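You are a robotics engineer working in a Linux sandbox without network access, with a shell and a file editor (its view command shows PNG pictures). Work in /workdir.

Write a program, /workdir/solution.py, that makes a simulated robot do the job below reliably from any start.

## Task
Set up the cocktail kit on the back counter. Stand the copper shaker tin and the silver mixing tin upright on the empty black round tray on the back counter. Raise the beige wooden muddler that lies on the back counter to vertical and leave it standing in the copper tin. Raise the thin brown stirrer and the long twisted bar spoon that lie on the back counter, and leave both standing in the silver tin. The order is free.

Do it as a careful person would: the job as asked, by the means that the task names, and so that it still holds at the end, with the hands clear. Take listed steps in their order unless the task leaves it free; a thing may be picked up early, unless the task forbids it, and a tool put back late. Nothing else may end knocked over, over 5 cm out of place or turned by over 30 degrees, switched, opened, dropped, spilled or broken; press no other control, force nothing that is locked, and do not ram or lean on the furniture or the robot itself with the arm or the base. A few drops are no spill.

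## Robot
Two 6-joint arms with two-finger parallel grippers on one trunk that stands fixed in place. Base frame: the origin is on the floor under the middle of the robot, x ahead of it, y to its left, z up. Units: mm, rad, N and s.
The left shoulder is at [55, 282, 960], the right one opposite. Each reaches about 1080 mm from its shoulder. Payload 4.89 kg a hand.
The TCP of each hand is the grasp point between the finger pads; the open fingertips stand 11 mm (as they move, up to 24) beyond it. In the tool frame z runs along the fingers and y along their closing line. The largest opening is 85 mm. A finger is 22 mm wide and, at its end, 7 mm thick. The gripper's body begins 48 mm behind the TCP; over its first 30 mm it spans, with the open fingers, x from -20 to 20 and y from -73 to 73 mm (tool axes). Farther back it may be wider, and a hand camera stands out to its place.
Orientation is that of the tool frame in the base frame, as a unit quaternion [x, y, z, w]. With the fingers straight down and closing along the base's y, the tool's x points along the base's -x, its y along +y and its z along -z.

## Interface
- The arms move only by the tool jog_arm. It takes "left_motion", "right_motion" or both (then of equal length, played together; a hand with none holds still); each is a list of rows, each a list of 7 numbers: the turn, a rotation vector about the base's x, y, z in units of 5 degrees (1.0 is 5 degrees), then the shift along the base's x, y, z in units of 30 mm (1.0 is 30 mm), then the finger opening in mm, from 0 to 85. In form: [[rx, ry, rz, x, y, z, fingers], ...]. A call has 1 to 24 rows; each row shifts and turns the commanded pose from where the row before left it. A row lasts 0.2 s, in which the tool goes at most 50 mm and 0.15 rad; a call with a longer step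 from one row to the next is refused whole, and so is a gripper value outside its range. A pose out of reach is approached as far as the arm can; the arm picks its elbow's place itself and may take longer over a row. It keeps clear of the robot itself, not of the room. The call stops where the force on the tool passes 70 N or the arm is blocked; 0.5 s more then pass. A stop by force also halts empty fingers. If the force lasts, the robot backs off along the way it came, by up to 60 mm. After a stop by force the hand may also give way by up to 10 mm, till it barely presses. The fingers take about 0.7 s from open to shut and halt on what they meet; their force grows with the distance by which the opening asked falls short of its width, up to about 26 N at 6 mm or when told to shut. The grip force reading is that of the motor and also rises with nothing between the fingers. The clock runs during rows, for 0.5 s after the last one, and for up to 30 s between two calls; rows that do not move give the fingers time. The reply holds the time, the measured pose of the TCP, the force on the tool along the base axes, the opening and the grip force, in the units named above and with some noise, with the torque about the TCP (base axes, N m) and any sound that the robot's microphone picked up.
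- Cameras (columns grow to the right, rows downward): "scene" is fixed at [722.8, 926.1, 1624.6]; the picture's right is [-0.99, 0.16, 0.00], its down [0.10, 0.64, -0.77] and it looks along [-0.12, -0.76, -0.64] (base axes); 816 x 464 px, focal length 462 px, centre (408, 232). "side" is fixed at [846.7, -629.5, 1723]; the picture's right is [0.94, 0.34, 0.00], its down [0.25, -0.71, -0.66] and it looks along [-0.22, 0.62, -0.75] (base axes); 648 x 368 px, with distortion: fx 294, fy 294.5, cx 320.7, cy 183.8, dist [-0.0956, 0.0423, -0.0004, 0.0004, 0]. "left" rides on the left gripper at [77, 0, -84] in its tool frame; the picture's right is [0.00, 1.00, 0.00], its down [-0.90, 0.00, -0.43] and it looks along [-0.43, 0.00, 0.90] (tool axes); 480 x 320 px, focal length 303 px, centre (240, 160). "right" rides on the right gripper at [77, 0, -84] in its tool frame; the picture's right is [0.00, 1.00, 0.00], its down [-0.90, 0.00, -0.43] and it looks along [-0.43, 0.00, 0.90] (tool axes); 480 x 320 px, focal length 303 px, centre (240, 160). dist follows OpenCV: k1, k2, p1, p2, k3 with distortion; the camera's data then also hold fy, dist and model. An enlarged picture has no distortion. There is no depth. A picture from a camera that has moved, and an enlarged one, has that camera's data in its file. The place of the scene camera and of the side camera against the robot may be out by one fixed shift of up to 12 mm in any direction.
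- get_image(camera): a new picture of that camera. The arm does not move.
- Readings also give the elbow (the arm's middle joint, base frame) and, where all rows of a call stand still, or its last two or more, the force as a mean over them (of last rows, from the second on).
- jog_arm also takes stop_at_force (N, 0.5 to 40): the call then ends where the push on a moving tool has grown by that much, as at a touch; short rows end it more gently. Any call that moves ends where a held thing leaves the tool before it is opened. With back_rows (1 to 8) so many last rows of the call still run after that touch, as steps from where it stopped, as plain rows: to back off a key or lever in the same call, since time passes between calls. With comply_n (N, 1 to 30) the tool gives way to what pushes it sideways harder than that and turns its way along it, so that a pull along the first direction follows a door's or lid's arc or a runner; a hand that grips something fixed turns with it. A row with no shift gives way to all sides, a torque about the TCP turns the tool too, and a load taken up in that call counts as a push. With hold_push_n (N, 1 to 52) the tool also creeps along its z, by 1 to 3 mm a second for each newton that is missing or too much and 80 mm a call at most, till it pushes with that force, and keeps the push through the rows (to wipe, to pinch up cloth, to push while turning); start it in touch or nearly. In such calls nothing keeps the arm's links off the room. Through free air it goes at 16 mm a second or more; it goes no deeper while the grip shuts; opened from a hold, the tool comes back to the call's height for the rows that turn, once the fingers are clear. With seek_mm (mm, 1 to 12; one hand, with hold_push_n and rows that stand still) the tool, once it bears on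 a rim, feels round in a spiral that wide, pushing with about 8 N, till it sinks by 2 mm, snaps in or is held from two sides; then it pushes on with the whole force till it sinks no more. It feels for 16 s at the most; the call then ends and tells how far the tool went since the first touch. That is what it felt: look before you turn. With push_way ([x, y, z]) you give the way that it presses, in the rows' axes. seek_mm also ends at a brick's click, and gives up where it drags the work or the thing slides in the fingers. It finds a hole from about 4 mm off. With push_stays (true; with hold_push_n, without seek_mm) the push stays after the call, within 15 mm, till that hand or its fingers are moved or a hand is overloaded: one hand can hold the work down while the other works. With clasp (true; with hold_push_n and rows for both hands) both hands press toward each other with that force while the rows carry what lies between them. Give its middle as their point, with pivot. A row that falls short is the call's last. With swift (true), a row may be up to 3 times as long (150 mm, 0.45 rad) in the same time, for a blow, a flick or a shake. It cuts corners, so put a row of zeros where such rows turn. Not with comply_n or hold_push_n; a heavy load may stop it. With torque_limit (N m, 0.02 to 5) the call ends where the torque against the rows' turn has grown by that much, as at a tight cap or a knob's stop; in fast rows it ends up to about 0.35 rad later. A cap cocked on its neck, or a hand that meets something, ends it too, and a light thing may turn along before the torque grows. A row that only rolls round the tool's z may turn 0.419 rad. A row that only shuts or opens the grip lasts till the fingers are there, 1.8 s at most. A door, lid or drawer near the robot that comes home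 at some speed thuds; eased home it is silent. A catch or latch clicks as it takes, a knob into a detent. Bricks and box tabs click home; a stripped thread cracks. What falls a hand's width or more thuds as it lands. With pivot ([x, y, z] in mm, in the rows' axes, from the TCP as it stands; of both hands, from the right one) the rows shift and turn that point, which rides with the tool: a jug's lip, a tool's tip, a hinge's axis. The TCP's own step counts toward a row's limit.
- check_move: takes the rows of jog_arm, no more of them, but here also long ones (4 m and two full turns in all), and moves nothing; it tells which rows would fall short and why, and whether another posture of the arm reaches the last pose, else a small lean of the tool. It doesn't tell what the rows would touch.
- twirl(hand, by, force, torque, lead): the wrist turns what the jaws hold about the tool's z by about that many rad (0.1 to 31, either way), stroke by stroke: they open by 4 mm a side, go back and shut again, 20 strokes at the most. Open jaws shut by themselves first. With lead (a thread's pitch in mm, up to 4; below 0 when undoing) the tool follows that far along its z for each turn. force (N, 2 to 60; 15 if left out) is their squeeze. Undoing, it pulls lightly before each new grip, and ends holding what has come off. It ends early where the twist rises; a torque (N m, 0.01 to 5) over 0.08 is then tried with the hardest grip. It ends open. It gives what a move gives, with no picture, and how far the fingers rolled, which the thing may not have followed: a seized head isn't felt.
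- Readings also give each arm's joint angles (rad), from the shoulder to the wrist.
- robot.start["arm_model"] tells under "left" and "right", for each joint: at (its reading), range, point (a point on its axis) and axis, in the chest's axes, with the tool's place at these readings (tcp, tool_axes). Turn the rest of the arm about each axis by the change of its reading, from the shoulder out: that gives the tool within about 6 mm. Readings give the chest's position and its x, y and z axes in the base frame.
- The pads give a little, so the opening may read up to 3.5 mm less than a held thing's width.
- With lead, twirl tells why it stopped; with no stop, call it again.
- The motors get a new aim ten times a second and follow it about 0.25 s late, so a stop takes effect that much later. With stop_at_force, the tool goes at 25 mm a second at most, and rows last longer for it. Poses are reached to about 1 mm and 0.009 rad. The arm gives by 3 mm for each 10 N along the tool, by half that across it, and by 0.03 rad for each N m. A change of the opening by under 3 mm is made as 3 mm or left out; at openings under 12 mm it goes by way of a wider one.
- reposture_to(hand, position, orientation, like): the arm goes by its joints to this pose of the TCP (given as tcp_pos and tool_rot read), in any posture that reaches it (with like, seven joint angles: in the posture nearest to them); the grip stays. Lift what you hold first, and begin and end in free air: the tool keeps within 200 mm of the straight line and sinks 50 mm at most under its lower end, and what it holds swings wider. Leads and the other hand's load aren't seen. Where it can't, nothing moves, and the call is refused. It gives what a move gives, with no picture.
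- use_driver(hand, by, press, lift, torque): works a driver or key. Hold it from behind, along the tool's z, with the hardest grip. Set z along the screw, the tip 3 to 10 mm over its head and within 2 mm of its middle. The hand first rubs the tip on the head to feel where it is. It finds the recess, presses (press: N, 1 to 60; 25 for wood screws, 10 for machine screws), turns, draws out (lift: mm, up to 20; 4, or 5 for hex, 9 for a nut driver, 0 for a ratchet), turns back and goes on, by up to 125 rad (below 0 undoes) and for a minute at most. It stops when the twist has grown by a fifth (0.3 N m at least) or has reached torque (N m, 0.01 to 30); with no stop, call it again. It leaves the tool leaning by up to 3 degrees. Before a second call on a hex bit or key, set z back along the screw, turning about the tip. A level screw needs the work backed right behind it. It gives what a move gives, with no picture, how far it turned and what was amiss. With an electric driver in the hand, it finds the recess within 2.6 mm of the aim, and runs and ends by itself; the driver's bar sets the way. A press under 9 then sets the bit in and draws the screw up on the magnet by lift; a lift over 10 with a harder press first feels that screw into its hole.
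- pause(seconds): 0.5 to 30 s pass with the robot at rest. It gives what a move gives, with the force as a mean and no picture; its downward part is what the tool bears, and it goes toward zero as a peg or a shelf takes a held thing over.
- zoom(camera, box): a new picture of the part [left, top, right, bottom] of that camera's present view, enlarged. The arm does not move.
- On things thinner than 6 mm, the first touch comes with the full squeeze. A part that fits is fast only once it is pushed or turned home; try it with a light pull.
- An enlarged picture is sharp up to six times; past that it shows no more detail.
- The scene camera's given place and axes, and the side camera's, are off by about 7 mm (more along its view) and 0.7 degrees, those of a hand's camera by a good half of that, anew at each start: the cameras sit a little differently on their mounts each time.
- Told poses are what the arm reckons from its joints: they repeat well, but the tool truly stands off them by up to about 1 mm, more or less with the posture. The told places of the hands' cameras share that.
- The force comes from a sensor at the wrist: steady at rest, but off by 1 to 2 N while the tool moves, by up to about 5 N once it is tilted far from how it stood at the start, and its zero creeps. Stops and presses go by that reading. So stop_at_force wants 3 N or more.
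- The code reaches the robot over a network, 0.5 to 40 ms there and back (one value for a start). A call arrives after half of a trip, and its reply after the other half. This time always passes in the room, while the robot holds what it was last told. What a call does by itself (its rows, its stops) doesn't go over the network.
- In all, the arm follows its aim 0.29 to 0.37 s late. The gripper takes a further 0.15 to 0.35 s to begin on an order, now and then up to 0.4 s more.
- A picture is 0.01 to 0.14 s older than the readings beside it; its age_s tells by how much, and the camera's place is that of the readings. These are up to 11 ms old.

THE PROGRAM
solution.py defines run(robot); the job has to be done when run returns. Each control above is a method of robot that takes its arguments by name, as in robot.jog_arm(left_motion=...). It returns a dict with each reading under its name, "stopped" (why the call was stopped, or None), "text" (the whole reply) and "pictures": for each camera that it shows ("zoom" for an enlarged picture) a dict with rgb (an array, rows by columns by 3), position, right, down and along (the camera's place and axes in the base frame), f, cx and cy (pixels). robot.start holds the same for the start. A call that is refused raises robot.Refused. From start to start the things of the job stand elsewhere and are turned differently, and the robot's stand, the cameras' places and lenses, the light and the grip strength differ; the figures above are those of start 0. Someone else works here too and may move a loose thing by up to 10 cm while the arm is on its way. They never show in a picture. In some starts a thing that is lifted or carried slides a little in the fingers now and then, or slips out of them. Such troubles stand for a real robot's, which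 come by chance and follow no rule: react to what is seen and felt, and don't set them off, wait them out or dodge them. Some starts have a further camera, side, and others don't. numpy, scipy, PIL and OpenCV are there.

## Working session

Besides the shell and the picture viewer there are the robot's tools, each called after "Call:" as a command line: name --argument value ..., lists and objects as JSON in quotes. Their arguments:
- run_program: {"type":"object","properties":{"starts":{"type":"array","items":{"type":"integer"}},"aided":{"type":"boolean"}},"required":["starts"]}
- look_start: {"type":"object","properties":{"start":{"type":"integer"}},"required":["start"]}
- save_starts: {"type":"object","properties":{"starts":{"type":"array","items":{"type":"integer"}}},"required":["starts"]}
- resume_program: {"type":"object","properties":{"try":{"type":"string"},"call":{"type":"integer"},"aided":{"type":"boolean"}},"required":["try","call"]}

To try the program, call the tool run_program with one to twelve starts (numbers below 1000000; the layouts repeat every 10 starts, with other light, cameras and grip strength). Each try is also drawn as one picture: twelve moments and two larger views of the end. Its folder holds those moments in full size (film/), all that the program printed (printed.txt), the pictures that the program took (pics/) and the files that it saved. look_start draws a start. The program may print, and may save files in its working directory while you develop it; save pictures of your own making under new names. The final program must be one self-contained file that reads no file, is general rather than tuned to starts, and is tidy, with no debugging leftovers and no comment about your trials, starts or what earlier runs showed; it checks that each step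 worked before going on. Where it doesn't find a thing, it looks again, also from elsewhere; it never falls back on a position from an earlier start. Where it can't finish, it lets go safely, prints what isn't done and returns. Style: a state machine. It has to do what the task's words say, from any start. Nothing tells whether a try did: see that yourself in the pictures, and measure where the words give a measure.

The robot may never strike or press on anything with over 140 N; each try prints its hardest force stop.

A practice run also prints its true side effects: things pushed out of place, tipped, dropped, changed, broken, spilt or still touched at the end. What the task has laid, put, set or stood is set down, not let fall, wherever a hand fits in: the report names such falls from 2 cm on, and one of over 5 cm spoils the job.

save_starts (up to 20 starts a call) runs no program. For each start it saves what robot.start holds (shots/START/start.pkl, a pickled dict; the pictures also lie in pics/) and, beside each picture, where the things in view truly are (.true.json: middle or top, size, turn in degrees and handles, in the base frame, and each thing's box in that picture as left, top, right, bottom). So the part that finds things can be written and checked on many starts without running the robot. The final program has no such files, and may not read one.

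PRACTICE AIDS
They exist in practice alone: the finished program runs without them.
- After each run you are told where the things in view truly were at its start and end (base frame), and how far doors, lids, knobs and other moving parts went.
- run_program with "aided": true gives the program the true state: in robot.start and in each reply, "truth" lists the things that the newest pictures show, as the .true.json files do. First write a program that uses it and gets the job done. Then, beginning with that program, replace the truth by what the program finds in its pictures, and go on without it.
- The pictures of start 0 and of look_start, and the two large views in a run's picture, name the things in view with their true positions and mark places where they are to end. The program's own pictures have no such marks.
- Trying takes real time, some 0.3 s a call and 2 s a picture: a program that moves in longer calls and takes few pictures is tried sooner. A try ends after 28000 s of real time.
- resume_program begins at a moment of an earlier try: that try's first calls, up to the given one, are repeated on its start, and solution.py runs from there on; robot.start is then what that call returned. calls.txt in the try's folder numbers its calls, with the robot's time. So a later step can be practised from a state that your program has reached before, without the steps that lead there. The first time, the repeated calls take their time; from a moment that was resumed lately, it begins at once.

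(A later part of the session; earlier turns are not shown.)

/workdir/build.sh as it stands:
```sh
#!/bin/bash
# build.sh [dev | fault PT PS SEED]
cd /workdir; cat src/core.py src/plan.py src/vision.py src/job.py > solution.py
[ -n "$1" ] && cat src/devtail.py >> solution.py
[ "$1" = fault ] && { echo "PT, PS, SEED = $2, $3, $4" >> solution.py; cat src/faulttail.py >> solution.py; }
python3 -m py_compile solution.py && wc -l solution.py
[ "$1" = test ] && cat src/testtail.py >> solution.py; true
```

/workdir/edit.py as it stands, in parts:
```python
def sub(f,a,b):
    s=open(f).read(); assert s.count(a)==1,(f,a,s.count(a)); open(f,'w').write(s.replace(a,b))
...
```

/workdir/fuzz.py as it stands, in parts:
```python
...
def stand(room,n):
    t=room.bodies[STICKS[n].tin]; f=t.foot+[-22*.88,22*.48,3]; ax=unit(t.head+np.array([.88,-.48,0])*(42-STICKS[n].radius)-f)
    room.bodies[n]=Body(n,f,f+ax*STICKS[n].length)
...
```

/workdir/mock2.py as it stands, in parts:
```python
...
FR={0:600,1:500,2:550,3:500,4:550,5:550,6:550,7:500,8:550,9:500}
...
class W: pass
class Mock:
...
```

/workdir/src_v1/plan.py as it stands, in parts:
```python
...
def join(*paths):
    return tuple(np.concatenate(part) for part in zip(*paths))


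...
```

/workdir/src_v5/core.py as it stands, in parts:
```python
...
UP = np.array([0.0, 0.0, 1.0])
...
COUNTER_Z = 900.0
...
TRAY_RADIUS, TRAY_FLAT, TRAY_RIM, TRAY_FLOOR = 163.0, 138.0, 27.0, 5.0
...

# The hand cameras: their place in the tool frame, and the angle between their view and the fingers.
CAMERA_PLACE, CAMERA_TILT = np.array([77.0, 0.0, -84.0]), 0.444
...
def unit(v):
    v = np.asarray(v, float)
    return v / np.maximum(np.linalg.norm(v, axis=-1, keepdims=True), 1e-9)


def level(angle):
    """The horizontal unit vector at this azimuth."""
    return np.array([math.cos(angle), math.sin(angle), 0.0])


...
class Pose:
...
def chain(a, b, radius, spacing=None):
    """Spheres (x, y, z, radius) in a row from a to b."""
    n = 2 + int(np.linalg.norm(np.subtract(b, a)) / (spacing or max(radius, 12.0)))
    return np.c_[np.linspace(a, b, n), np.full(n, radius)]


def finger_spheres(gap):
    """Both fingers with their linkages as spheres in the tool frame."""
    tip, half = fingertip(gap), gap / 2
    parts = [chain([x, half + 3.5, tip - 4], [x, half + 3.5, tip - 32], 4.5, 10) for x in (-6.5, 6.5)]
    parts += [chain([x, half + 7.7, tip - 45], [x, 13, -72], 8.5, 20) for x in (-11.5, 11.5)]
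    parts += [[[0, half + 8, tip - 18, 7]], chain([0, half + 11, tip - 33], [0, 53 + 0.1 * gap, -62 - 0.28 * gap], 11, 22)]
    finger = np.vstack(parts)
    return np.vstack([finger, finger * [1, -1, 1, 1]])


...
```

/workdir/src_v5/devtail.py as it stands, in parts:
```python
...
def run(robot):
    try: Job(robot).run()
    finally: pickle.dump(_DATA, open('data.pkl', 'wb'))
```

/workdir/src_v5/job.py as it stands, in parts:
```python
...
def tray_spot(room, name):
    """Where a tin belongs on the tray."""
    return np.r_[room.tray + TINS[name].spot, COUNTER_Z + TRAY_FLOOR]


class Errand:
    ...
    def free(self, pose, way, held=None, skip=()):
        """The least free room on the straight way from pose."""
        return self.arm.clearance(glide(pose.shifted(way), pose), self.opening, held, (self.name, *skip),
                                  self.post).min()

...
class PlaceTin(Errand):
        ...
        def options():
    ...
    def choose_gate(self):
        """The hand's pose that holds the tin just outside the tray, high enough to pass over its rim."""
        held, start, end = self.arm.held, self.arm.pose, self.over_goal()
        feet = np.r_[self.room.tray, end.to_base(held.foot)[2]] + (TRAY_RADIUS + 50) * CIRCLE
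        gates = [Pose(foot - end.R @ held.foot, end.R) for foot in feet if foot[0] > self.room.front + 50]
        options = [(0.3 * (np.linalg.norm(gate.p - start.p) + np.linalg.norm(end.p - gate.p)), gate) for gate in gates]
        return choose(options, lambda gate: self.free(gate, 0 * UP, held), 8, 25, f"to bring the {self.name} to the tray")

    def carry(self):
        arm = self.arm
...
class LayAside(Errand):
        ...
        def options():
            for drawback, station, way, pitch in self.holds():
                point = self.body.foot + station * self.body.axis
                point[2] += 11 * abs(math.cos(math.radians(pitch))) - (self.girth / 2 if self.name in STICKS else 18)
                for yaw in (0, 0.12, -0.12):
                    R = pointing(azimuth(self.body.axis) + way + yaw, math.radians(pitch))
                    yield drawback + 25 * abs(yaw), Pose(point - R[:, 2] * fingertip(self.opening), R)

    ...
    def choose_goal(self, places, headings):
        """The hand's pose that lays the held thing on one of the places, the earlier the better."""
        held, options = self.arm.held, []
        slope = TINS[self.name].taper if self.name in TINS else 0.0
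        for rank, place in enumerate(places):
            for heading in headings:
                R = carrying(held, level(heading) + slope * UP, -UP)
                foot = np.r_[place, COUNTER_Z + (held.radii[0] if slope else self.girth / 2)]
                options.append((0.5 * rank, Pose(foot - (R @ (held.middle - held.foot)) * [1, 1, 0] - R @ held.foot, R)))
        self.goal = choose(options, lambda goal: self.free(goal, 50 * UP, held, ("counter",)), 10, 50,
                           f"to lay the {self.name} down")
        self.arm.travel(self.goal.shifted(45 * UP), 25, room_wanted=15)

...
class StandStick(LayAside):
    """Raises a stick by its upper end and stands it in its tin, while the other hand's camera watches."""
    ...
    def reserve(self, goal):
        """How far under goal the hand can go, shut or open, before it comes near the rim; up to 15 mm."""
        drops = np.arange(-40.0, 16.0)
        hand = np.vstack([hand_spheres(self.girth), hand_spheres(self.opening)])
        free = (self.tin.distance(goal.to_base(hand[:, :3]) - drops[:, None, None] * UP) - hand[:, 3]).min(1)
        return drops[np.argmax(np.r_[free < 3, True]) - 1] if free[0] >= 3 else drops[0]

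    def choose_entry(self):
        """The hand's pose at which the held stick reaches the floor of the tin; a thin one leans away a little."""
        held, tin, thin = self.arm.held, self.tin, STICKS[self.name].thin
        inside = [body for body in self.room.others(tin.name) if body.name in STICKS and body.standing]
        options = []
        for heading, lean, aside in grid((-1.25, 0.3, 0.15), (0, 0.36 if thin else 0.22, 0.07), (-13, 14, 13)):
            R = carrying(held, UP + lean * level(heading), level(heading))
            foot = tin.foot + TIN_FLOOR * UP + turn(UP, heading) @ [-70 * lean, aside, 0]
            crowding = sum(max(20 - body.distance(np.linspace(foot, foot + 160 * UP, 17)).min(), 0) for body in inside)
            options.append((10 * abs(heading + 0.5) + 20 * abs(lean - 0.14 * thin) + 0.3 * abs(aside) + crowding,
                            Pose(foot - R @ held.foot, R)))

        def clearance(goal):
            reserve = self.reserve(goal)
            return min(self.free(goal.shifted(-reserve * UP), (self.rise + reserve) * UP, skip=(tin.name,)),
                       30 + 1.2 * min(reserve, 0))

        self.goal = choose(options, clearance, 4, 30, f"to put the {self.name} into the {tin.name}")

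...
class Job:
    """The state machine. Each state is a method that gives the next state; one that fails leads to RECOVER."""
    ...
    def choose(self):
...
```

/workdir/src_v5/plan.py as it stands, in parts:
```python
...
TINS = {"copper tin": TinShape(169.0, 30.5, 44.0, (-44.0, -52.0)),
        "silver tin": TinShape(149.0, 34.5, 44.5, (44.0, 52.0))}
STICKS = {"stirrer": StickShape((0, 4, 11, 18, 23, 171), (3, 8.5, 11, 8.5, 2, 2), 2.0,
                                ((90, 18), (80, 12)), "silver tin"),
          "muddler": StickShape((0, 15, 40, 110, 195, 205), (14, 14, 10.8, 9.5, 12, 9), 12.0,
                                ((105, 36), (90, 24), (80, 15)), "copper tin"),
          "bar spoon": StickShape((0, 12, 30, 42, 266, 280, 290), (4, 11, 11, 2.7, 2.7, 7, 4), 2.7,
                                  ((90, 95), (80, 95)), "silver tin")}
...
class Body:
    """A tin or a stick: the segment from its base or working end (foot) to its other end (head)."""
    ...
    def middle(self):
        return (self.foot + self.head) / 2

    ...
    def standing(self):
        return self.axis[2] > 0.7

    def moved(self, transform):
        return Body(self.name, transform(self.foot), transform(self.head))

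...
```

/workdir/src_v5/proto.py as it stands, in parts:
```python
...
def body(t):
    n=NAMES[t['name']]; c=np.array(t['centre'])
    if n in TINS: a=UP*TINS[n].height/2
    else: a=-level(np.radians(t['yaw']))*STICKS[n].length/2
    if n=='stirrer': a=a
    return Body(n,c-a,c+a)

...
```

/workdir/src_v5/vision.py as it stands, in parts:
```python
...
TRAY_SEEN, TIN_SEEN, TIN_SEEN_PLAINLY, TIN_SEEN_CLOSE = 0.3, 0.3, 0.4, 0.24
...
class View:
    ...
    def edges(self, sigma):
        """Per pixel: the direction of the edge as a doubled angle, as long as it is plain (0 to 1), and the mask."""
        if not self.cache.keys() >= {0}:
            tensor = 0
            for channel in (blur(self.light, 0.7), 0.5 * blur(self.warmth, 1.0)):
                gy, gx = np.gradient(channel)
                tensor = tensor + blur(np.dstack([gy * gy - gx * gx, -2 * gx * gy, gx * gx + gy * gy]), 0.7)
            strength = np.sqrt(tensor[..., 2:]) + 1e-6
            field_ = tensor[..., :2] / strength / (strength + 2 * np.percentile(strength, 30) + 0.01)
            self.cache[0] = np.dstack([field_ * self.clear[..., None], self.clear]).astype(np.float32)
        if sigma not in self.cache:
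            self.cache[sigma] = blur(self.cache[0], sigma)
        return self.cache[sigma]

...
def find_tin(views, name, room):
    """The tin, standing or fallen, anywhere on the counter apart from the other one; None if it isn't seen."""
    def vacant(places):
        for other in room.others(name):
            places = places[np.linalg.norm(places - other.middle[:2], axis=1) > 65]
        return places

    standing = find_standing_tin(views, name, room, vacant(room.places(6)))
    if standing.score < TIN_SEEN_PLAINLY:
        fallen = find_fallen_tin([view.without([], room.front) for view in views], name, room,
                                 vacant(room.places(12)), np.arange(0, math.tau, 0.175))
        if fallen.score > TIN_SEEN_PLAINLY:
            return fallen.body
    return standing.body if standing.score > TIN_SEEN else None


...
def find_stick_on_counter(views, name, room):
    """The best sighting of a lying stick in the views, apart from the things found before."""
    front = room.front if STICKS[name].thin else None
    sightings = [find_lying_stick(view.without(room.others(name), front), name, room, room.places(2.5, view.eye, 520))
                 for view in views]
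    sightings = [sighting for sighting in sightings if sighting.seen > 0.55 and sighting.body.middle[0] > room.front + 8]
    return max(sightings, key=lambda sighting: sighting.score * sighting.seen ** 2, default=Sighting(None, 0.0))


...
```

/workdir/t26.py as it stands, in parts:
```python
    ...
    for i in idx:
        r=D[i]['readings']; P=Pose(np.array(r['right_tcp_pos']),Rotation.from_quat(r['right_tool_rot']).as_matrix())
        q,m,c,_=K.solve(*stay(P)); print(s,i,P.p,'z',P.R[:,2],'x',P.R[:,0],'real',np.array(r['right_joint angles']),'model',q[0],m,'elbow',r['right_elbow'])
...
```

```bash
cd /workdir && cat fuzz.py | head -70; cat edit.py; python3 -c "import pyflakes" 2>&1; awk 'length>120{print FILENAME": "FNR}' src/core.py src/plan.py src/vision.py src/job.py
python3 - <<'E'
import re,glob
st=[];fa=[]
for f in sorted(glob.glob('runs/01[0268]_*/log.txt')):
    mode=None
    for l in open(f):
        if l.startswith('=='): mode=l.split()[1]
        if mode=='SURVEY':
            m=re.search(r'find_standing_tin (\S+)/\S+ (\w+)',l)
            if m: st.append((float(m[1]),m[2],f[5:-8]))
            m=re.search(r'find_fallen_tin (\S+)/\S+ (\w+)',l)
            if m: fa.append((float(m[1]),st[-1][0],m[2],f[5:-8]))
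print(sorted(st)[:25]); print(len(st)); print(sorted(fa)[::-1][:25])
E
```

```text
import sys,io,contextlib
from mock2 import *
def free_spot(room,b,margin=2):
    s=b.spheres(); skip=(b.name,'counter','tray')
    return (room.distance(s[:,:3],skip)-s[:,3]).min()>margin and s[:,0].min()>room.front+10
def place_tins(room,rng,jitter):
    for n in TINS: room.bodies.pop(n)
    who=list(TINS)[rng.integers(2)]
    for n in sorted(TINS,key=lambda n:n==who):
        while True:
            p=tray_spot(room,n)+(np.r_[rng.uniform(-100,100,2),0] if jitter and n==who else 0)
            b=Body(n,p,p+TINS[n].height*UP)
            if np.linalg.norm(p[:2]-room.tray)<TRAY_FLAT-TINS[n].foot-6 and all(np.linalg.norm(o.foot-p)>95 for o in room.others() if o.name in TINS): break
        room.bodies[n]=b
def stand(room,n):
    t=room.bodies[STICKS[n].tin]; f=t.foot+[-22*.88,22*.48,3]; ax=unit(t.head+np.array([.88,-.48,0])*(42-STICKS[n].radius)-f)
    room.bodies[n]=Body(n,f,f+ax*STICKS[n].length)
def case(kind,seed):
    rng=np.random.default_rng(seed); done=set(); note=[]
    def edit(room):
        if kind=='fallen':
            n=list(TINS)[rng.integers(2)]; S=TINS[n]
            if n=='silver tin': p=tray_spot(room,'copper tin'); room.bodies['copper tin']=Body('copper tin',p,p+169*UP); done.add('copper tin')
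            while True:
                c=np.array([room.front+rng.uniform(40,290),room.tray[1]+rng.uniform(-60,560),0]); ax=unit(level(rng.uniform(0,6.28))+S.taper*UP)
                d=[np.linalg.norm((c+k*ax*S.height/2)[:2]-room.tray) for k in(-1,0,1)]
                if not(max(d)<125 or min(d)>185): continue
                f=c-ax*S.height/2; f[2]=900+S.foot+5*(max(d)<125); b=Body(n,f,f+ax*S.height)
                if free_spot(room,b,-3): break
            room.bodies[n]=b
        elif kind=='movedtin':
            n=list(TINS)[rng.integers(2)]; o=room.bodies[n]
            while True:
                sh=level(rng.uniform(0,6.28))*rng.uniform(50,100); b=o.moved(lambda p:p+sh)
                if free_spot(room,b,1) and np.linalg.norm(b.foot[:2]-room.tray)>200 and b.foot[0]>room.front+30: break
            room.bodies[n]=b
        else:
            place_tins(room,rng,kind=='tray'); done.update(TINS); b=room.bodies['silver tin']
            if kind=='stick':
                n=list(STICKS)[rng.integers(3)]; S=STICKS[n]
                for m in STICKS:
                    if m==n: break
                    stand(room,m); done.add(m)
                while True:
                    c=np.array([room.front+rng.uniform(30,320),room.tray[1]+rng.uniform(-60,800),0]); ax=level(rng.uniform(0,6.28))
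                    d=[np.linalg.norm((c+k*ax*S.length/2)[:2]-room.tray) for k in np.linspace(-1,1,7)]
                    if not(max(d)<137 or min(d)>150): continue
                    c[2]=900+S.radius+5*(max(d)<137); b=Body(n,c-ax*S.length/2,c+ax*S.length/2)
                    if min(o.distance(b.spheres()[:,:3]).min() for o in room.others(n))>S.radius+3 and b.spheres()[:,0].max()<room.front+400: break
                room.bodies[n]=b
            if kind=='movedstick':
                n=list(STICKS)[rng.integers(3)]; o=room.bodies[n]
                for m in STICKS:
                    if m==n: break
                    stand(room,m); done.add(m)
                while True:
                    sh=level(rng.uniform(0,6.28))*rng.uniform(50,100); b=o.moved(lambda p:p+sh); s=b.spheres()
                    if min(q.distance(s[:,:3]).min() for q in room.others(n))>STICKS[n].radius+3 and s[:,0].max()<room.front+328 and s[:,0].min()>room.front: break
                room.bodies[n]=b
            if kind=='onend':
                stand(room,'stirrer'); done.add('stirrer')
                while True:
                    c=np.array([room.front+rng.uniform(40,240),room.tray[1]+rng.uniform(190,560),900]); b=Body('muddler',c,c+205*UP)
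                    if min(o.distance(c[None]).min() for o in room.others('muddler'))>18: break
                room.bodies['muddler']=b
            if kind=='order':
                for m in rng.permutation(list(STICKS))[:rng.integers(1,3)]: stand(room,str(m)); done.add(str(m)); note.append(str(m))
        note.append(f'{b.name[:3]} depth {b.middle[0]-room.front:.0f} y {b.middle[1]:.0f} fromtray {(b.middle[:2]-room.tray).round()} yaw {azimuth(b.axis):.2f}')
    m=Mock(seed%10,edit); W.job=j=Job(m); j.set_down_well|=done; out=io.StringIO()
    with contextlib.redirect_stdout(out):
def sub(f,a,b):
    s=open(f).read(); assert s.count(a)==1,(f,a,s.count(a)); open(f,'w').write(s.replace(a,b))
def between(f,a,b,new):
    s=open(f).read(); assert s.count(a)==1,(a,s.count(a)); i=s.index(a); j=s.index(b,i); open(f,'w').write(s[:i]+new+s[j:])
V='src/vision.py'; J='src/job.py'; P='src/plan.py'; C='src/core.py'
Traceback (most recent call last):
  File "<string>", line 1, in <module>
    import pyflakes
ModuleNotFoundError: No module named 'pyflakes'
src/core.py: 109
src/vision.py: 411
src/job.py: 162
src/job.py: 312
[(0.0, 'None', '010_start28'), (0.0, 'None', '010_start28'), (0.0, 'None', '012_start37'), (0.0, 'None', '012_start37'), (0.0, 'None', '012_start37'), (0.0, 'None', '012_start37'), (0.0, 'None', '012_start37'), (0.0, 'None', '012_start37'), (0.0, 'None', '012_start37'), (0.0, 'None', '012_start37'), (0.0, 'None', '012_start37'), (0.17, 'sil', '018_start65'), (0.17, 'sil', '018_start65'), (0.2, 'sil', '016_start45'), (0.2, 'sil', '016_start45'), (0.2, 'sil', '016_start45'), (0.21, 'sil', '016_start45'), (0.21, 'sil', '016_start45'), (0.22, 'sil', '016_start45'), (0.22, 'sil', '016_start45'), (0.22, 'sil', '016_start45'), (0.23, 'sil', '016_start45'), (0.24, 'sil', '016_start45'),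 (0.25, 'sil', '016_start45'), (0.29, 'sil', '016_start45')]
356
[(0.47, 0.0, 'cop', '010_start28'), (0.43, 0.42, 'sil', '010_start27'), (0.41, 0.36, 'sil', '010_start27'), (0.36, 0.32, 'sil', '018_start62'), (0.36, 0.25, 'sil', '016_start45'), (0.36, 0.24, 'sil', '016_start45'), (0.36, 0.23, 'sil', '016_start45'), (0.35, 0.33, 'sil', '018_start62'), (0.34, 0.22, 'sil', '016_start45'), (0.3, 0.21, 'sil', '016_start45'), (0.3, 0.21, 'sil', '016_start45'), (0.29, 0.22, 'sil', '016_start45'), (0.29, 0.22, 'sil', '016_start45'), (0.28, 0.29, 'sil', '016_start45'), (0.28, 0.2, 'sil', '016_start45'), (0.26, 0.38, 'sil', '016_start51'), (0.26, 0.17, 'sil', '018_start65'), (0.24, 0.2, 'sil', '016_start45'), (0.24, 0.2, 'sil', '016_start45'), (0.24, 0.17, 'sil', '018_start65'), (0.0, 0.0, 'None', '012_start37'), (0.0, 0.0, 'None', '012_start37'), (0.0, 0.0, 'None', '012_start37'), (0.0, 0.0, 'None', '012_start37'), (0.0, 0.0, 'None', '012_start37')]
```

```bash
cd /workdir && grep -n -E "^==|tin |FAILED|pic" runs/018_start65/log.txt | cut -c1-120 | sed -n 1,62p; grep -E "^==|_tin |FAILED" runs/010_start27/log.txt | grep -B3 -A4 fallen | cut -c1-120
```

```text
1:== ORIENT None
2:  pic 0 left
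3:  pic 1 right
5:== SURVEY None
8:  pic 2 left
9:  pic 3 right
11:  pic 4 left
14:  pic 5 right
16:      find_standing_tin 0.66/1.0 cop [591, 57, 900]->[591, 57, 1069] 2.1s
17:      find_standing_tin 0.48/1.0 sil [734, 118, 900]->[734, 118, 1049] 1.6s
33:== CHOOSE None
34:== APPROACH ('PlaceTin', 'copper tin', 'right')
36:  pic 6 right
37:      find_standing_tin 0.43/1.0 cop [590, 57, 900]->[590, 57, 1069] 0.1s
40:  pic 7 right
41:      find_standing_tin 0.47/1.0 cop [641, 105, 900]->[641, 105, 1069] 0.1s
43:FAILED the copper tin has been moved
44:== RECOVER ('PlaceTin', 'copper tin', 'right')
46:== SURVEY None
48:  pic 8 left
49:  pic 9 right
51:  pic 10 left
54:  pic 11 right
56:      find_standing_tin 0.66/1.0 cop [640, 106, 900]->[640, 106, 1069] 0.4s
57:      find_standing_tin 0.17/1.0 sil [862, -76, 900]->[862, -76, 1049] 0.4s
58:      find_fallen_tin 0.24/1.0 sil [701, 595, 936]->[708, 446, 944] 5.9s
75:  pic 12 right
78:  pic 13 left
80:      find_standing_tin 0.66/1.0 cop [640, 106, 900]->[640, 106, 1069] 0.9s
81:      find_standing_tin 0.17/1.0 sil [801, 652, 900]->[801, 652, 1049] 0.6s
82:      find_fallen_tin 0.26/1.0 sil [816, -383, 946]->[931, -288, 944] 9.0s
105:  pic 14 left
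107:  pic 15 left
109:      find_standing_tin 0.67/1.0 cop [640, 106, 900]->[640, 106, 1069] 0.9s
110:      find_standing_tin 0.41/1.0 sil [734, 118, 900]->[734, 118, 1049] 0.8s
138:== CHOOSE None
139:== APPROACH ('PlaceTin', 'copper tin', 'right')
142:  pic 16 right
143:      find_standing_tin 0.42/1.0 cop [639, 105, 900]->[639, 105, 1069] 0.1s
146:  pic 17 right
147:      find_standing_tin 0.48/1.0 cop [639, 104, 900]->[639, 104, 1069] 0.1s
149:== GRASP ('PlaceTin', 'copper tin', 'right')
152:== CARRY ('PlaceTin', 'copper tin', 'right')
154:  pic 18 right
155:      find_held_tin 0.40/1.0 cop [645, 113, 933]->[662, 115, 1101] 0.5s
157:  pic 19 right
158:      find_held_tin 0.42/1.0 cop [657, -13, 959]->[637, -22, 1126] 1.3s
160:  pic 20 right
161:      find_held_tin 0.50/1.0 cop [664, -270, 959]->[642, -276, 1127] 0.5s
163:== SET_DOWN ('PlaceTin', 'copper tin', 'right')
168:== CHECK ('PlaceTin', 'copper tin', 'right')
170:  pic 21 right
171:      find_standing_tin 0.55/1.0 cop [669, -269, 905]->[669, -269, 1074] 0.1s
173:== CHOOSE None
174:== APPROACH ('PlaceTin', 'silver tin', 'right')
176:  pic 22 right
177:      find_standing_tin 0.59/1.0 sil [731, 116, 900]->[731, 116, 1049] 0.1s
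180:  pic 23 right
181:      find_standing_tin 0.59/1.0 sil [730, 116, 900]->[730, 116, 1049] 0.1s
183:== GRASP ('PlaceTin', 'silver tin', 'right')
186:== CARRY ('PlaceTin', 'silver tin', 'right')
188:  pic 24 right
== SURVEY None
      find_standing_tin 0.68/1.0 cop [599, -17, 900]->[599, -17, 1069] 0.6s
      find_standing_tin 0.42/1.0 sil [752, 18, 900]->[752, 18, 1049] 0.9s
      find_fallen_tin 0.43/1.0 sil [626, -433, 992]->[482, -433, 952] 7.3s
== CHOOSE None
== APPROACH ('PlaceTin', 'copper tin', 'right')
      find_standing_tin 0.57/1.0 cop [597, -18, 900]->[597, -18, 1069] 0.1s
      find_standing_tin 0.54/1.0 cop [643, 59, 900]->[643, 59, 1069] 0.1s
--
== SURVEY None
      find_standing_tin 0.63/1.0 cop [643, 60, 900]->[643, 60, 1069] 0.4s
      find_standing_tin 0.36/1.0 sil [751, 18, 900]->[751, 18, 1049] 0.4s
      find_fallen_tin 0.41/1.0 sil [626, -425, 990]->[482, -426, 951] 6.0s
== CHOOSE None
== APPROACH ('PlaceTin', 'copper tin', 'right')
      find_standing_tin 0.57/1.0 cop [643, 58, 900]->[643, 58, 1069] 0.0s
      find_standing_tin 0.57/1.0 cop [642, 58, 900]->[642, 58, 1069] 0.1s
```

```bash
cd /workdir && python3 - <<'E'
import re,glob
st=[];fa=[]
for f in sorted(glob.glob('runs/01[13457]_*/log.txt')):
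    mode=None
    for l in open(f):
        if l.startswith('=='): mode=l.split()[1]
        if mode=='SURVEY':
            m=re.search(r'find_standing_tin (\S+)/\S+ (\w+)',l)
            if m: st.append((float(m[1]),m[2],f[5:-8]))
            m=re.search(r'find_fallen_tin (\S+)/\S+ (\w+)',l)
            if m and st: fa.append((float(m[1]),st[-1][0],m[2],f[5:8]+'/'+f[14:-8]))
print(' '.join('%.2f/%.2f:%s:%s'%x for x in sorted(set(fa))[::-1][:60]))
E
sed -n 1,60p mock2.py
```

```text
0.63/0.00:cop:013/26 0.61/0.00:cop:013/21 0.61/0.00:cop:011/23 0.60/0.00:cop:011/23 0.59/0.21:cop:011/25 0.59/0.00:cop:011/23 0.58/0.21:cop:011/25 0.58/0.00:cop:014/23 0.58/0.00:cop:013/26 0.58/0.00:cop:013/24 0.58/0.00:cop:011/23 0.57/0.26:sil:014/21 0.57/0.21:cop:011/25 0.57/0.20:cop:011/25 0.57/0.19:cop:011/25 0.57/0.15:cop:011/23 0.57/0.00:cop:017/19 0.57/0.00:cop:011/23 0.56/0.22:cop:011/25 0.56/0.18:cop:011/23 0.56/0.00:cop:014/24 0.56/0.00:cop:011/23 0.55/0.24:sil:014/20 0.55/0.19:cop:011/25 0.54/0.00:cop:013/29 0.54/0.00:cop:013/25 0.54/0.00:cop:011/23 0.53/0.24:sil:013/20 0.53/0.20:sil:011/32 0.53/0.00:cop:014/24 0.52/0.25:sil:014/21 0.52/0.16:sil:013/30 0.52/0.15:sil:013/30 0.52/0.00:cop:017/51 0.52/0.00:cop:014/23 0.52/0.00:cop:013/29 0.51/0.25:sil:014/20 0.51/0.22:sil:014/25 0.51/0.22:sil:013/30 0.51/0.21:sil:011/25 0.51/0.19:sil:014/29 0.51/0.17:cop:013/23 0.51/0.15:sil:013/30 0.51/0.00:cop:014/27 0.51/0.00:cop:014/22 0.51/0.00:cop:013/23 0.50/0.21:sil:014/25 0.50/0.21:sil:011/25 0.50/0.19:sil:014/29 0.50/0.15:sil:013/30 0.50/0.00:cop:014/27 0.50/0.00:cop:014/22 0.49/0.19:sil:013/30 0.49/0.00:cop:014/27 0.47/0.20:sil:014/25 0.46/0.22:sil:014/25 0.45/0.21:sil:011/25 0.44/0.21:sil:011/25 0.41/0.23:sil:011/31 0.41/0.21:sil:011/31
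# kinematic stand-in with perfect sight: checks the planning and the state machine
import sys,time,dev
exec(''.join(open(f'/workdir/src/{f}.py').read() for f in ('core','plan','vision','job')))
FR={0:600,1:500,2:550,3:500,4:550,5:550,6:550,7:500,8:550,9:500}
NAMES={'copper shaker tin':'copper tin','mixing tin':'silver tin','muddler':'muddler','drink stirrer':'stirrer','bar spoon':'bar spoon'}
def tbody(t,n):
    c=np.array(t['centre']); a=UP*TINS[n].height/2 if n in TINS else -level(np.radians(t['yaw']))*STICKS[n].length/2
    return Body(n,c-a,c+a)
class W: pass
class Mock:
    class Refused(Exception): pass
    def __init__(s,k,edit=None):
        s.start=dev.load(k); T={**dev.truth(k%10),**dev.truth(k%10+10)}
        s.r={k:v for k,v in s.start.items() if k not in('pictures','arm_model')}
        s.room=W.room=Room(FR[k%10],np.array(T['medium round tray']['centre'][:2]),{NAMES[n]:tbody(t,NAMES[n]) for n,t in T.items() if n in NAMES})
        if edit: edit(s.room)
        s.held={}; s.calls=0; s.pics=0; s.worst=99; s.events=[]; W.m=s
    def pose(s,h): return Pose(np.array(s.r[h+'_tcp_pos']),Rotation.from_quat(s.r[h+'_tool_rot']).as_matrix())
    def low(s,h):
        P=s.pose(h); g=s.r[h+'_finger_gap']; pts=[P.to_base([x,0,fingertip(g)]) for x in (-11,11)]
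        z=min(p[2]-s.room.floor(p[None,:2])[0] for p in pts if p[0]>s.room.front) if max(p[0] for p in pts)>s.room.front else 99
        if h in s.held:
            b=s.held[h].moved(P.to_base); f=s.room.floor(b.foot[None,:2])[0]
            if b.standing: z=min(z,b.foot[2]-f-(3 if b.name in STICKS else 0))
            else: z=min(z,b.foot[2]-f-(b.radii[0] if b.name in TINS else STICKS[b.name].radius))
        return z
    def jog_arm(s,stop_at_force=None,**k):
        s.calls+=1; s.r['stopped']=None
        for h in('left','right'):
            for r in k.get(h+'_motion') or []:
                assert len(k[h+'_motion'])<=24 and np.linalg.norm(r[3:6])*30<=50 and np.radians(np.linalg.norm(r[:3])*5)<=0.15,r
                s.r[h+'_tcp_pos']=(np.array(s.r[h+'_tcp_pos'])+np.array(r[3:6])*30).round(2).tolist()
                s.r[h+'_tool_rot']=(Rotation.from_rotvec(np.radians(r[:3])*5)*Rotation.from_quat(s.r[h+'_tool_rot'])).as_quat().tolist()
                s.r['clock']+=0.2; P=s.pose(h)
                if h in s.held:
                    n=s.held[h].name; b=s.room.bodies[n]=s.held[h].moved(P.to_base)
                    if r[6]>s.r[h+'_finger_gap']+1:
                        z=s.low(h); del s.held[h]; s.events.append(f'{n[:3]}@{z:.0f}')
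                        s.room.bodies[n]=b.moved(lambda p:p-z*UP); s.r[h+'_finger_gap']=r[6]
                else:
                    s.r[h+'_finger_gap']=r[6]
                    if r[6]==0:
                        for n,b in s.room.bodies.items():
                            if b.distance(P.to_base([0,0,12])[None])[0]<12 or n in TINS and not b.standing and np.linalg.norm(P.to_base([0,0,12])-b.foot-45*b.axis)<32:
                                s.held[h]=b.moved(P.to_local); s.r[h+'_finger_gap']=(7 if abs(b.axis@P.R[:,2])>0.6 else 68) if n in TINS else 2*STICKS[n].radius
                e=W.job.errand
                if type(e) is RakeOut and r[3]<-0.01 and s.low(h)<2: s.room.bodies[e.name]=s.room.bodies[e.name].moved(lambda p:p+np.array([r[3],r[4],0])*27)
                arm=getattr(W.job,h); c,rad=arm.spheres(stay(P),s.r[h+'_finger_gap']); m=arm.kinematics.solve(*stay(P))[1]
                f=(s.room.distance(c,('counter','tray',W.job.errand.name if W.job.errand else '',*[b.name for b in s.held.values()]))-rad).min()
                s.worst=min(s.worst,f); assert m[0]>0,('limit',h,P.p)
                if stop_at_force and r[5]<0 and s.low(h)<0:
                    s.r[h+'_tcp_pos'][2]-=s.low(h); s.r['stopped']='force'; break
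        s.r['clock']+=0.5
        return dict(s.r)
    def get_image(s,camera): s.pics+=1; return dict(pictures={camera:None})
class View:
    def __init__(s,*a): pass
    def without(s,*a): return s
Arm.view=lambda s,p:View()
camera_error=lambda *a:np.zeros(3)
```

```bash
cd /workdir && sed -n 60,200p mock2.py; sed -n 70,100p fuzz.py; python3 - <<'E'
from edit import *
sub(V,"        if fallen.score > TIN_SEEN_PLAINLY:\n","        if fallen.score > max(TIN_SEEN_PLAINLY, standing.score + 0.14):\n")
sub(V,"        if not self.cache.keys() >= {0}:\n","        if 0 not in self.cache:\n")
sub(V,"            field_ = tensor","            direction = tensor")
sub(V,"np.dstack([field_ * self","np.dstack([direction * self")
sub(V,"    sightings = [sighting for sighting in sightings if sighting.seen > 0.55 and sighting.body.middle[0] > room.front + 8]\n",
"    sightings = [sighting for sighting in sightings\n                 if sighting.seen > 0.55 and sighting.body.middle[0] > room.front + 8]\n")
sub(C,"    parts += [[[0, half + 8, tip - 18, 7]], chain([0, half + 11, tip - 33], [0, 53 + 0.1 * gap, -62 - 0.28 * gap], 11, 22)]\n",
"    parts += [[[0, half + 8, tip - 18, 7]],\n              chain([0, half + 11, tip - 33], [0, 53 + 0.1 * gap, -62 - 0.28 * gap], 11, 22)]\n")
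sub(J,'''        return choose(options, lambda gate: self.free(gate, 0 * UP, held), 8, 25, f"to bring the {self.name} to the tray")\n''',
'''        return choose(options, lambda gate: self.free(gate, 0 * UP, held), 8, 25,\n                      f"to bring the {self.name} to the tray")\n''')
sub(J,'''                options.append((0.5 * rank, Pose(foot - (R @ (held.middle - held.foot)) * [1, 1, 0] - R @ held.foot, R)))\n''',
'''                foot -= (R @ (held.middle - held.foot)) * [1, 1, 0]\n                options.append((0.5 * rank, Pose(foot - R @ held.foot, R)))\n''')
sub(J,"at which the held stick reaches the floor of the tin; a thin one leans away a little.","at which the held stick reaches the floor of the tin, upright or leaning a little.")
E
sed -n 1,3p src/core.py
```

```text
camera_error=lambda *a:np.zeros(3)
find_front=lambda v:W.room.front
find_tray=lambda v,r:W.room.tray
find_tin=lambda v,n,r:W.room.bodies[n]
find_again=lambda v,b,r:W.room.bodies[b.name]
find_held_tin=find_held_stick=lambda v,b,h:Sighting(W.room.bodies[b.name],1)
find_stick_on_counter=lambda v,n,r:Sighting(W.room.bodies[n],1.0-W.room.bodies[n].standing)
find_stick_in_tin=lambda v,n,t:Sighting(W.room.bodies[n],1.0*W.room.bodies[n].standing)
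find_stick_on_end=lambda v,n,r:Sighting(W.room.bodies[n],1.0*(W.room.bodies[n].standing and not in_its_tin(W.room,n)))
def trial(k,edit=None):
    t=time.time(); m=Mock(k,edit); W.job=j=Job(m); errs=[]
    for K in (PlaceTin,LayAside): pass
    j.run(); print(f'   start {k}: clock {m.r["clock"]:.0f} calls {m.calls} pics {m.pics} worst {m.worst:.0f} real {time.time()-t:.0f}',*m.events)
if __name__=='__main__':
    for k in sys.argv[1:]: trial(int(k))
    with contextlib.redirect_stdout(out):
        try: j.run()
        except AssertionError as e: print('ASSERT',e)
    L=out.getvalue().strip().split('\n')
    return L,note,m
if __name__=='__main__':
    kind=sys.argv[1]; a,b=map(int,sys.argv[2:4]); bad=0
    for seed in range(a,b):
        L,note,m=case(kind,seed)
        if len(L)>1 or 'set up' not in L[-1] or m.worst<0 or any(float(e.split('@')[1])>18 for e in m.events):
            bad+='set up' not in L[-1]; print(seed,*note,'|',L[0][:70] if len(L)>1 else '',len(L),L[-1],f'worst {m.worst:.0f}',*m.events[:7],flush=True)
    print(kind,'failed',bad,'of',b-a)
import copy
import math
from collections import Counter
```

```bash
cd /workdir && cat > shift.py <<'E'
import sys,io,contextlib
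from mock2 import *
for k in map(int,sys.argv[1:]):
    for F,dy in ((450,0),(650,0),(FR[k],110),(FR[k],-110)):
        def edit(room):
            d=np.array([F-room.front,dy,0.]); room.front=F; room.tray=room.tray+d[:2]
            for n in room.bodies: room.bodies[n]=room.bodies[n].moved(lambda p:p+d)
        m=Mock(k,edit); W.job=j=Job(m); out=io.StringIO()
        with contextlib.redirect_stdout(out):
            try: j.run()
            except AssertionError as e: print('ASSERT',e)
        L=out.getvalue().strip().split('\n')
        if len(L)>1 or 'set up' not in L[-1] or m.worst<0: print(k,F,dy,m.room.tray,L[0][:90] if len(L)>1 else '',len(L),L[-1],f'worst {m.worst:.0f}',*m.events[:8],flush=True)
E
(python3 shift.py 0 1 2 3 4 > /tmp/s1.txt 2>&1 & python3 shift.py 5 6 7 8 9 > /tmp/s2.txt 2>&1; wait); cat /tmp/s1.txt /tmp/s2.txt
```

```text
1 650 0 [ 786. -351.] CARRY: there is no room to put the stirrer into the silver tin 25 Not done: stirrer, muddler, bar spoon. worst 6 cop@0 sil@0 sti@-0 sti@-0 sti@-0 sti@-0 sti@-0 sti@-0
1 500 -110 [ 636. -461.] CARRY: there is no room to put the muddler into the copper tin 9 Not done: muddler. worst 2 cop@0 sil@0 sti@10 mud@-0 mud@-0 mud@-0 mud@-0 mud@-0
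3 650 0 [ 815. -270.] CARRY: there is no room to put the muddler into the copper tin 9 Not done: muddler. worst 3 cop@0 sil@0 sti@12 mud@-0 mud@-0 mud@-0 mud@-0 mud@-0
4 550 -110 [ 680. -383.] CARRY: there is no room to put the muddler into the copper tin 9 Not done: muddler. worst 3 cop@0 sil@0 sti@3 mud@-0 mud@-0 mud@-0 mud@-0 mud@-0
6 650 0 [ 815. -270.] CARRY: there is no room to put the muddler into the copper tin 9 Not done: muddler. worst 3 cop@0 sil@0 sti@-0 sti@7 mud@-0 mud@-0 mud@-0 mud@-0
6 550 -110 [ 715. -380.] CARRY: there is no room to put the muddler into the copper tin 9 Not done: muddler. worst 3 cop@0 sil@0 sti@10 mud@-0 mud@-0 mud@-0 mud@-0 mud@-0
7 650 0 [ 815. -270.] CARRY: there is no room to put the muddler into the copper tin 9 Not done: muddler. worst 3 cop@-0 sil@0 sti@12 mud@-0 mud@0 mud@0 mud@0 mud@0
8 650 0 [ 815. -270.] CARRY: there is no room to put the muddler into the copper tin 9 Not done: muddler. worst 2 cop@-0 sil@0 sti@9 mud@-0 mud@-0 mud@-0 mud@-0 mud@-0
8 550 -110 [ 715. -380.] CARRY: there is no room to put the muddler into the copper tin 9 Not done: muddler. worst 3 cop@0 sil@0 sti@7 mud@-0 mud@-0 mud@-0 mud@-0 mud@-0
9 650 0 [ 815. -270.] CARRY: there is no room to put the muddler into the copper tin 9 Not done: muddler. worst 3 cop@0 sil@0 sti@7 mud@-0 mud@-0 mud@-0 mud@-0 mud@-0
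```

```bash
cd /workdir && cat > t40.py <<'E'
# map of tray places at which each stick can be entered
import sys,io,contextlib
from mock2 import *
from fuzz import stand
def feasible(F,tx,ty,n,verbose=False):
    def edit(room):
        d=np.array([F-room.front,ty-room.tray[1],0.]); room.front=F; room.tray=np.array([tx,ty],float)
        for m in room.bodies: room.bodies[m]=room.bodies[m].moved(lambda p:p+d)
        for m in TINS: p=tray_spot(room,m); room.bodies[m]=Body(m,p,p+TINS[m].height*UP)
        for m in STICKS:
            if m==n: break
            stand(room,m)
        c=np.array([F+150,300,900+STICKS[n].radius]); h=level(-1.7)*STICKS[n].length/2
        for m in list(room.bodies):
            if m in STICKS and not room.bodies[m].standing: del room.bodies[m]
        room.bodies[n]=Body(n,c-h,c+h)
    m=Mock(6,edit); W.job=j=Job(m); j.room.front=F; j.room.tray=m.room.tray; j.room.bodies=dict(m.room.bodies)
    try: e=StandStick(j.left,n)
    except Failed as f: return 'P'
    m.r['right_tcp_pos']=e.post.p.tolist(); m.r['right_tool_rot']=Rotation.from_matrix(e.post.R).as_quat().tolist(); j.link.readings.update(m.r)
    j.left.held=e.body.moved(e.grip.to_local); del j.room.bodies[n]
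    try: e.choose_entry()
    except Failed: 
        if verbose: return e
        return 'x'
    if verbose: return e
    return '.' if e.reserve(e.goal)>=0 else 'r'
if __name__=='__main__':
  for F in (450,500,550,600,650):
    print(F,' | '.join(' '.join(''.join(feasible(F,F+dep,ty,n) for n in STICKS) for ty in (-150,-250,-300,-350,-400,-450)) for dep in (130,165)),flush=True)
E
time python3 t40.py
```

```text
450 rr. rr. rr. rr. rr. rx. | rr. rr. rr. rr. rr. rx.
500 rr. rr. rr. rr. rr. rx. | rr. rr. rr. rr. rx. rxx
550 rr. rr. rr. rr. rx. xxx | rr. rr. rr. rx. rx. xxx
600 rr. rr. rr. rx. xxx xxx | rr. rr. rr. rx. xxx xxx
650 rr. rr. rx. rxx xxx xxx | rr. rr. rxx xxx xxx xxx
real	1m14.944s
user	1m13.937s
sys	0m0.744s
```

```bash
cd /workdir && python3 - <<'E'
from edit import *
sub(J,'''    """Where a tin belongs on the tray."""
    return np.r_[room.tray + TINS[name].spot, COUNTER_Z + TRAY_FLOOR]
''','''    """Where a tin belongs on the tray: on a far tray, nearer to the left arm, which brings the sticks."""
    to_shoulder = LEFT_SHOULDER - room.tray
    nearer = np.clip(np.linalg.norm(to_shoulder) - 860, 0, 55) * unit(to_shoulder)
    return np.r_[room.tray + TINS[name].spot + nearer, COUNTER_Z + TRAY_FLOOR]
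''')
sub(C,'''# The hand cameras: their''','''LEFT_SHOULDER = np.array([55.0, 282.0])

# The hand cameras: their''')
E
(python3 t40.py > /tmp/t40.txt & python3 shift.py 1 3 4 6 8 9 > /tmp/s1.txt 2>&1; wait); cat /tmp/t40.txt /tmp/s1.txt
```

```text
450 rr. rr. rr. rr. rr. rr. | rr. rr. rr. rr. rr. rr.
500 rr. rr. rr. rr. rr. rr. | rr. rr. rr. rr. rr. rx.
550 rr. rr. rr. rr. rr. rx. | rr. rr. rr. rr. rr. rx.
600 rr. rr. rr. rr. rr. rx. | rr. rr. rr. rr. rx. xxx
650 rr. rr. rr. rr. rx. xxx | rr. rr. rr. rx. xxx xxx
```

```bash
cd /workdir && ./build.sh dev && sed -i 's/np.linalg.norm(to_shoulder) - 860/np.linalg.norm(to_shoulder) - 760/' solution.py && grep -c "to_shoulder) - 760" solution.py
```

```text
1787 solution.py
1
```

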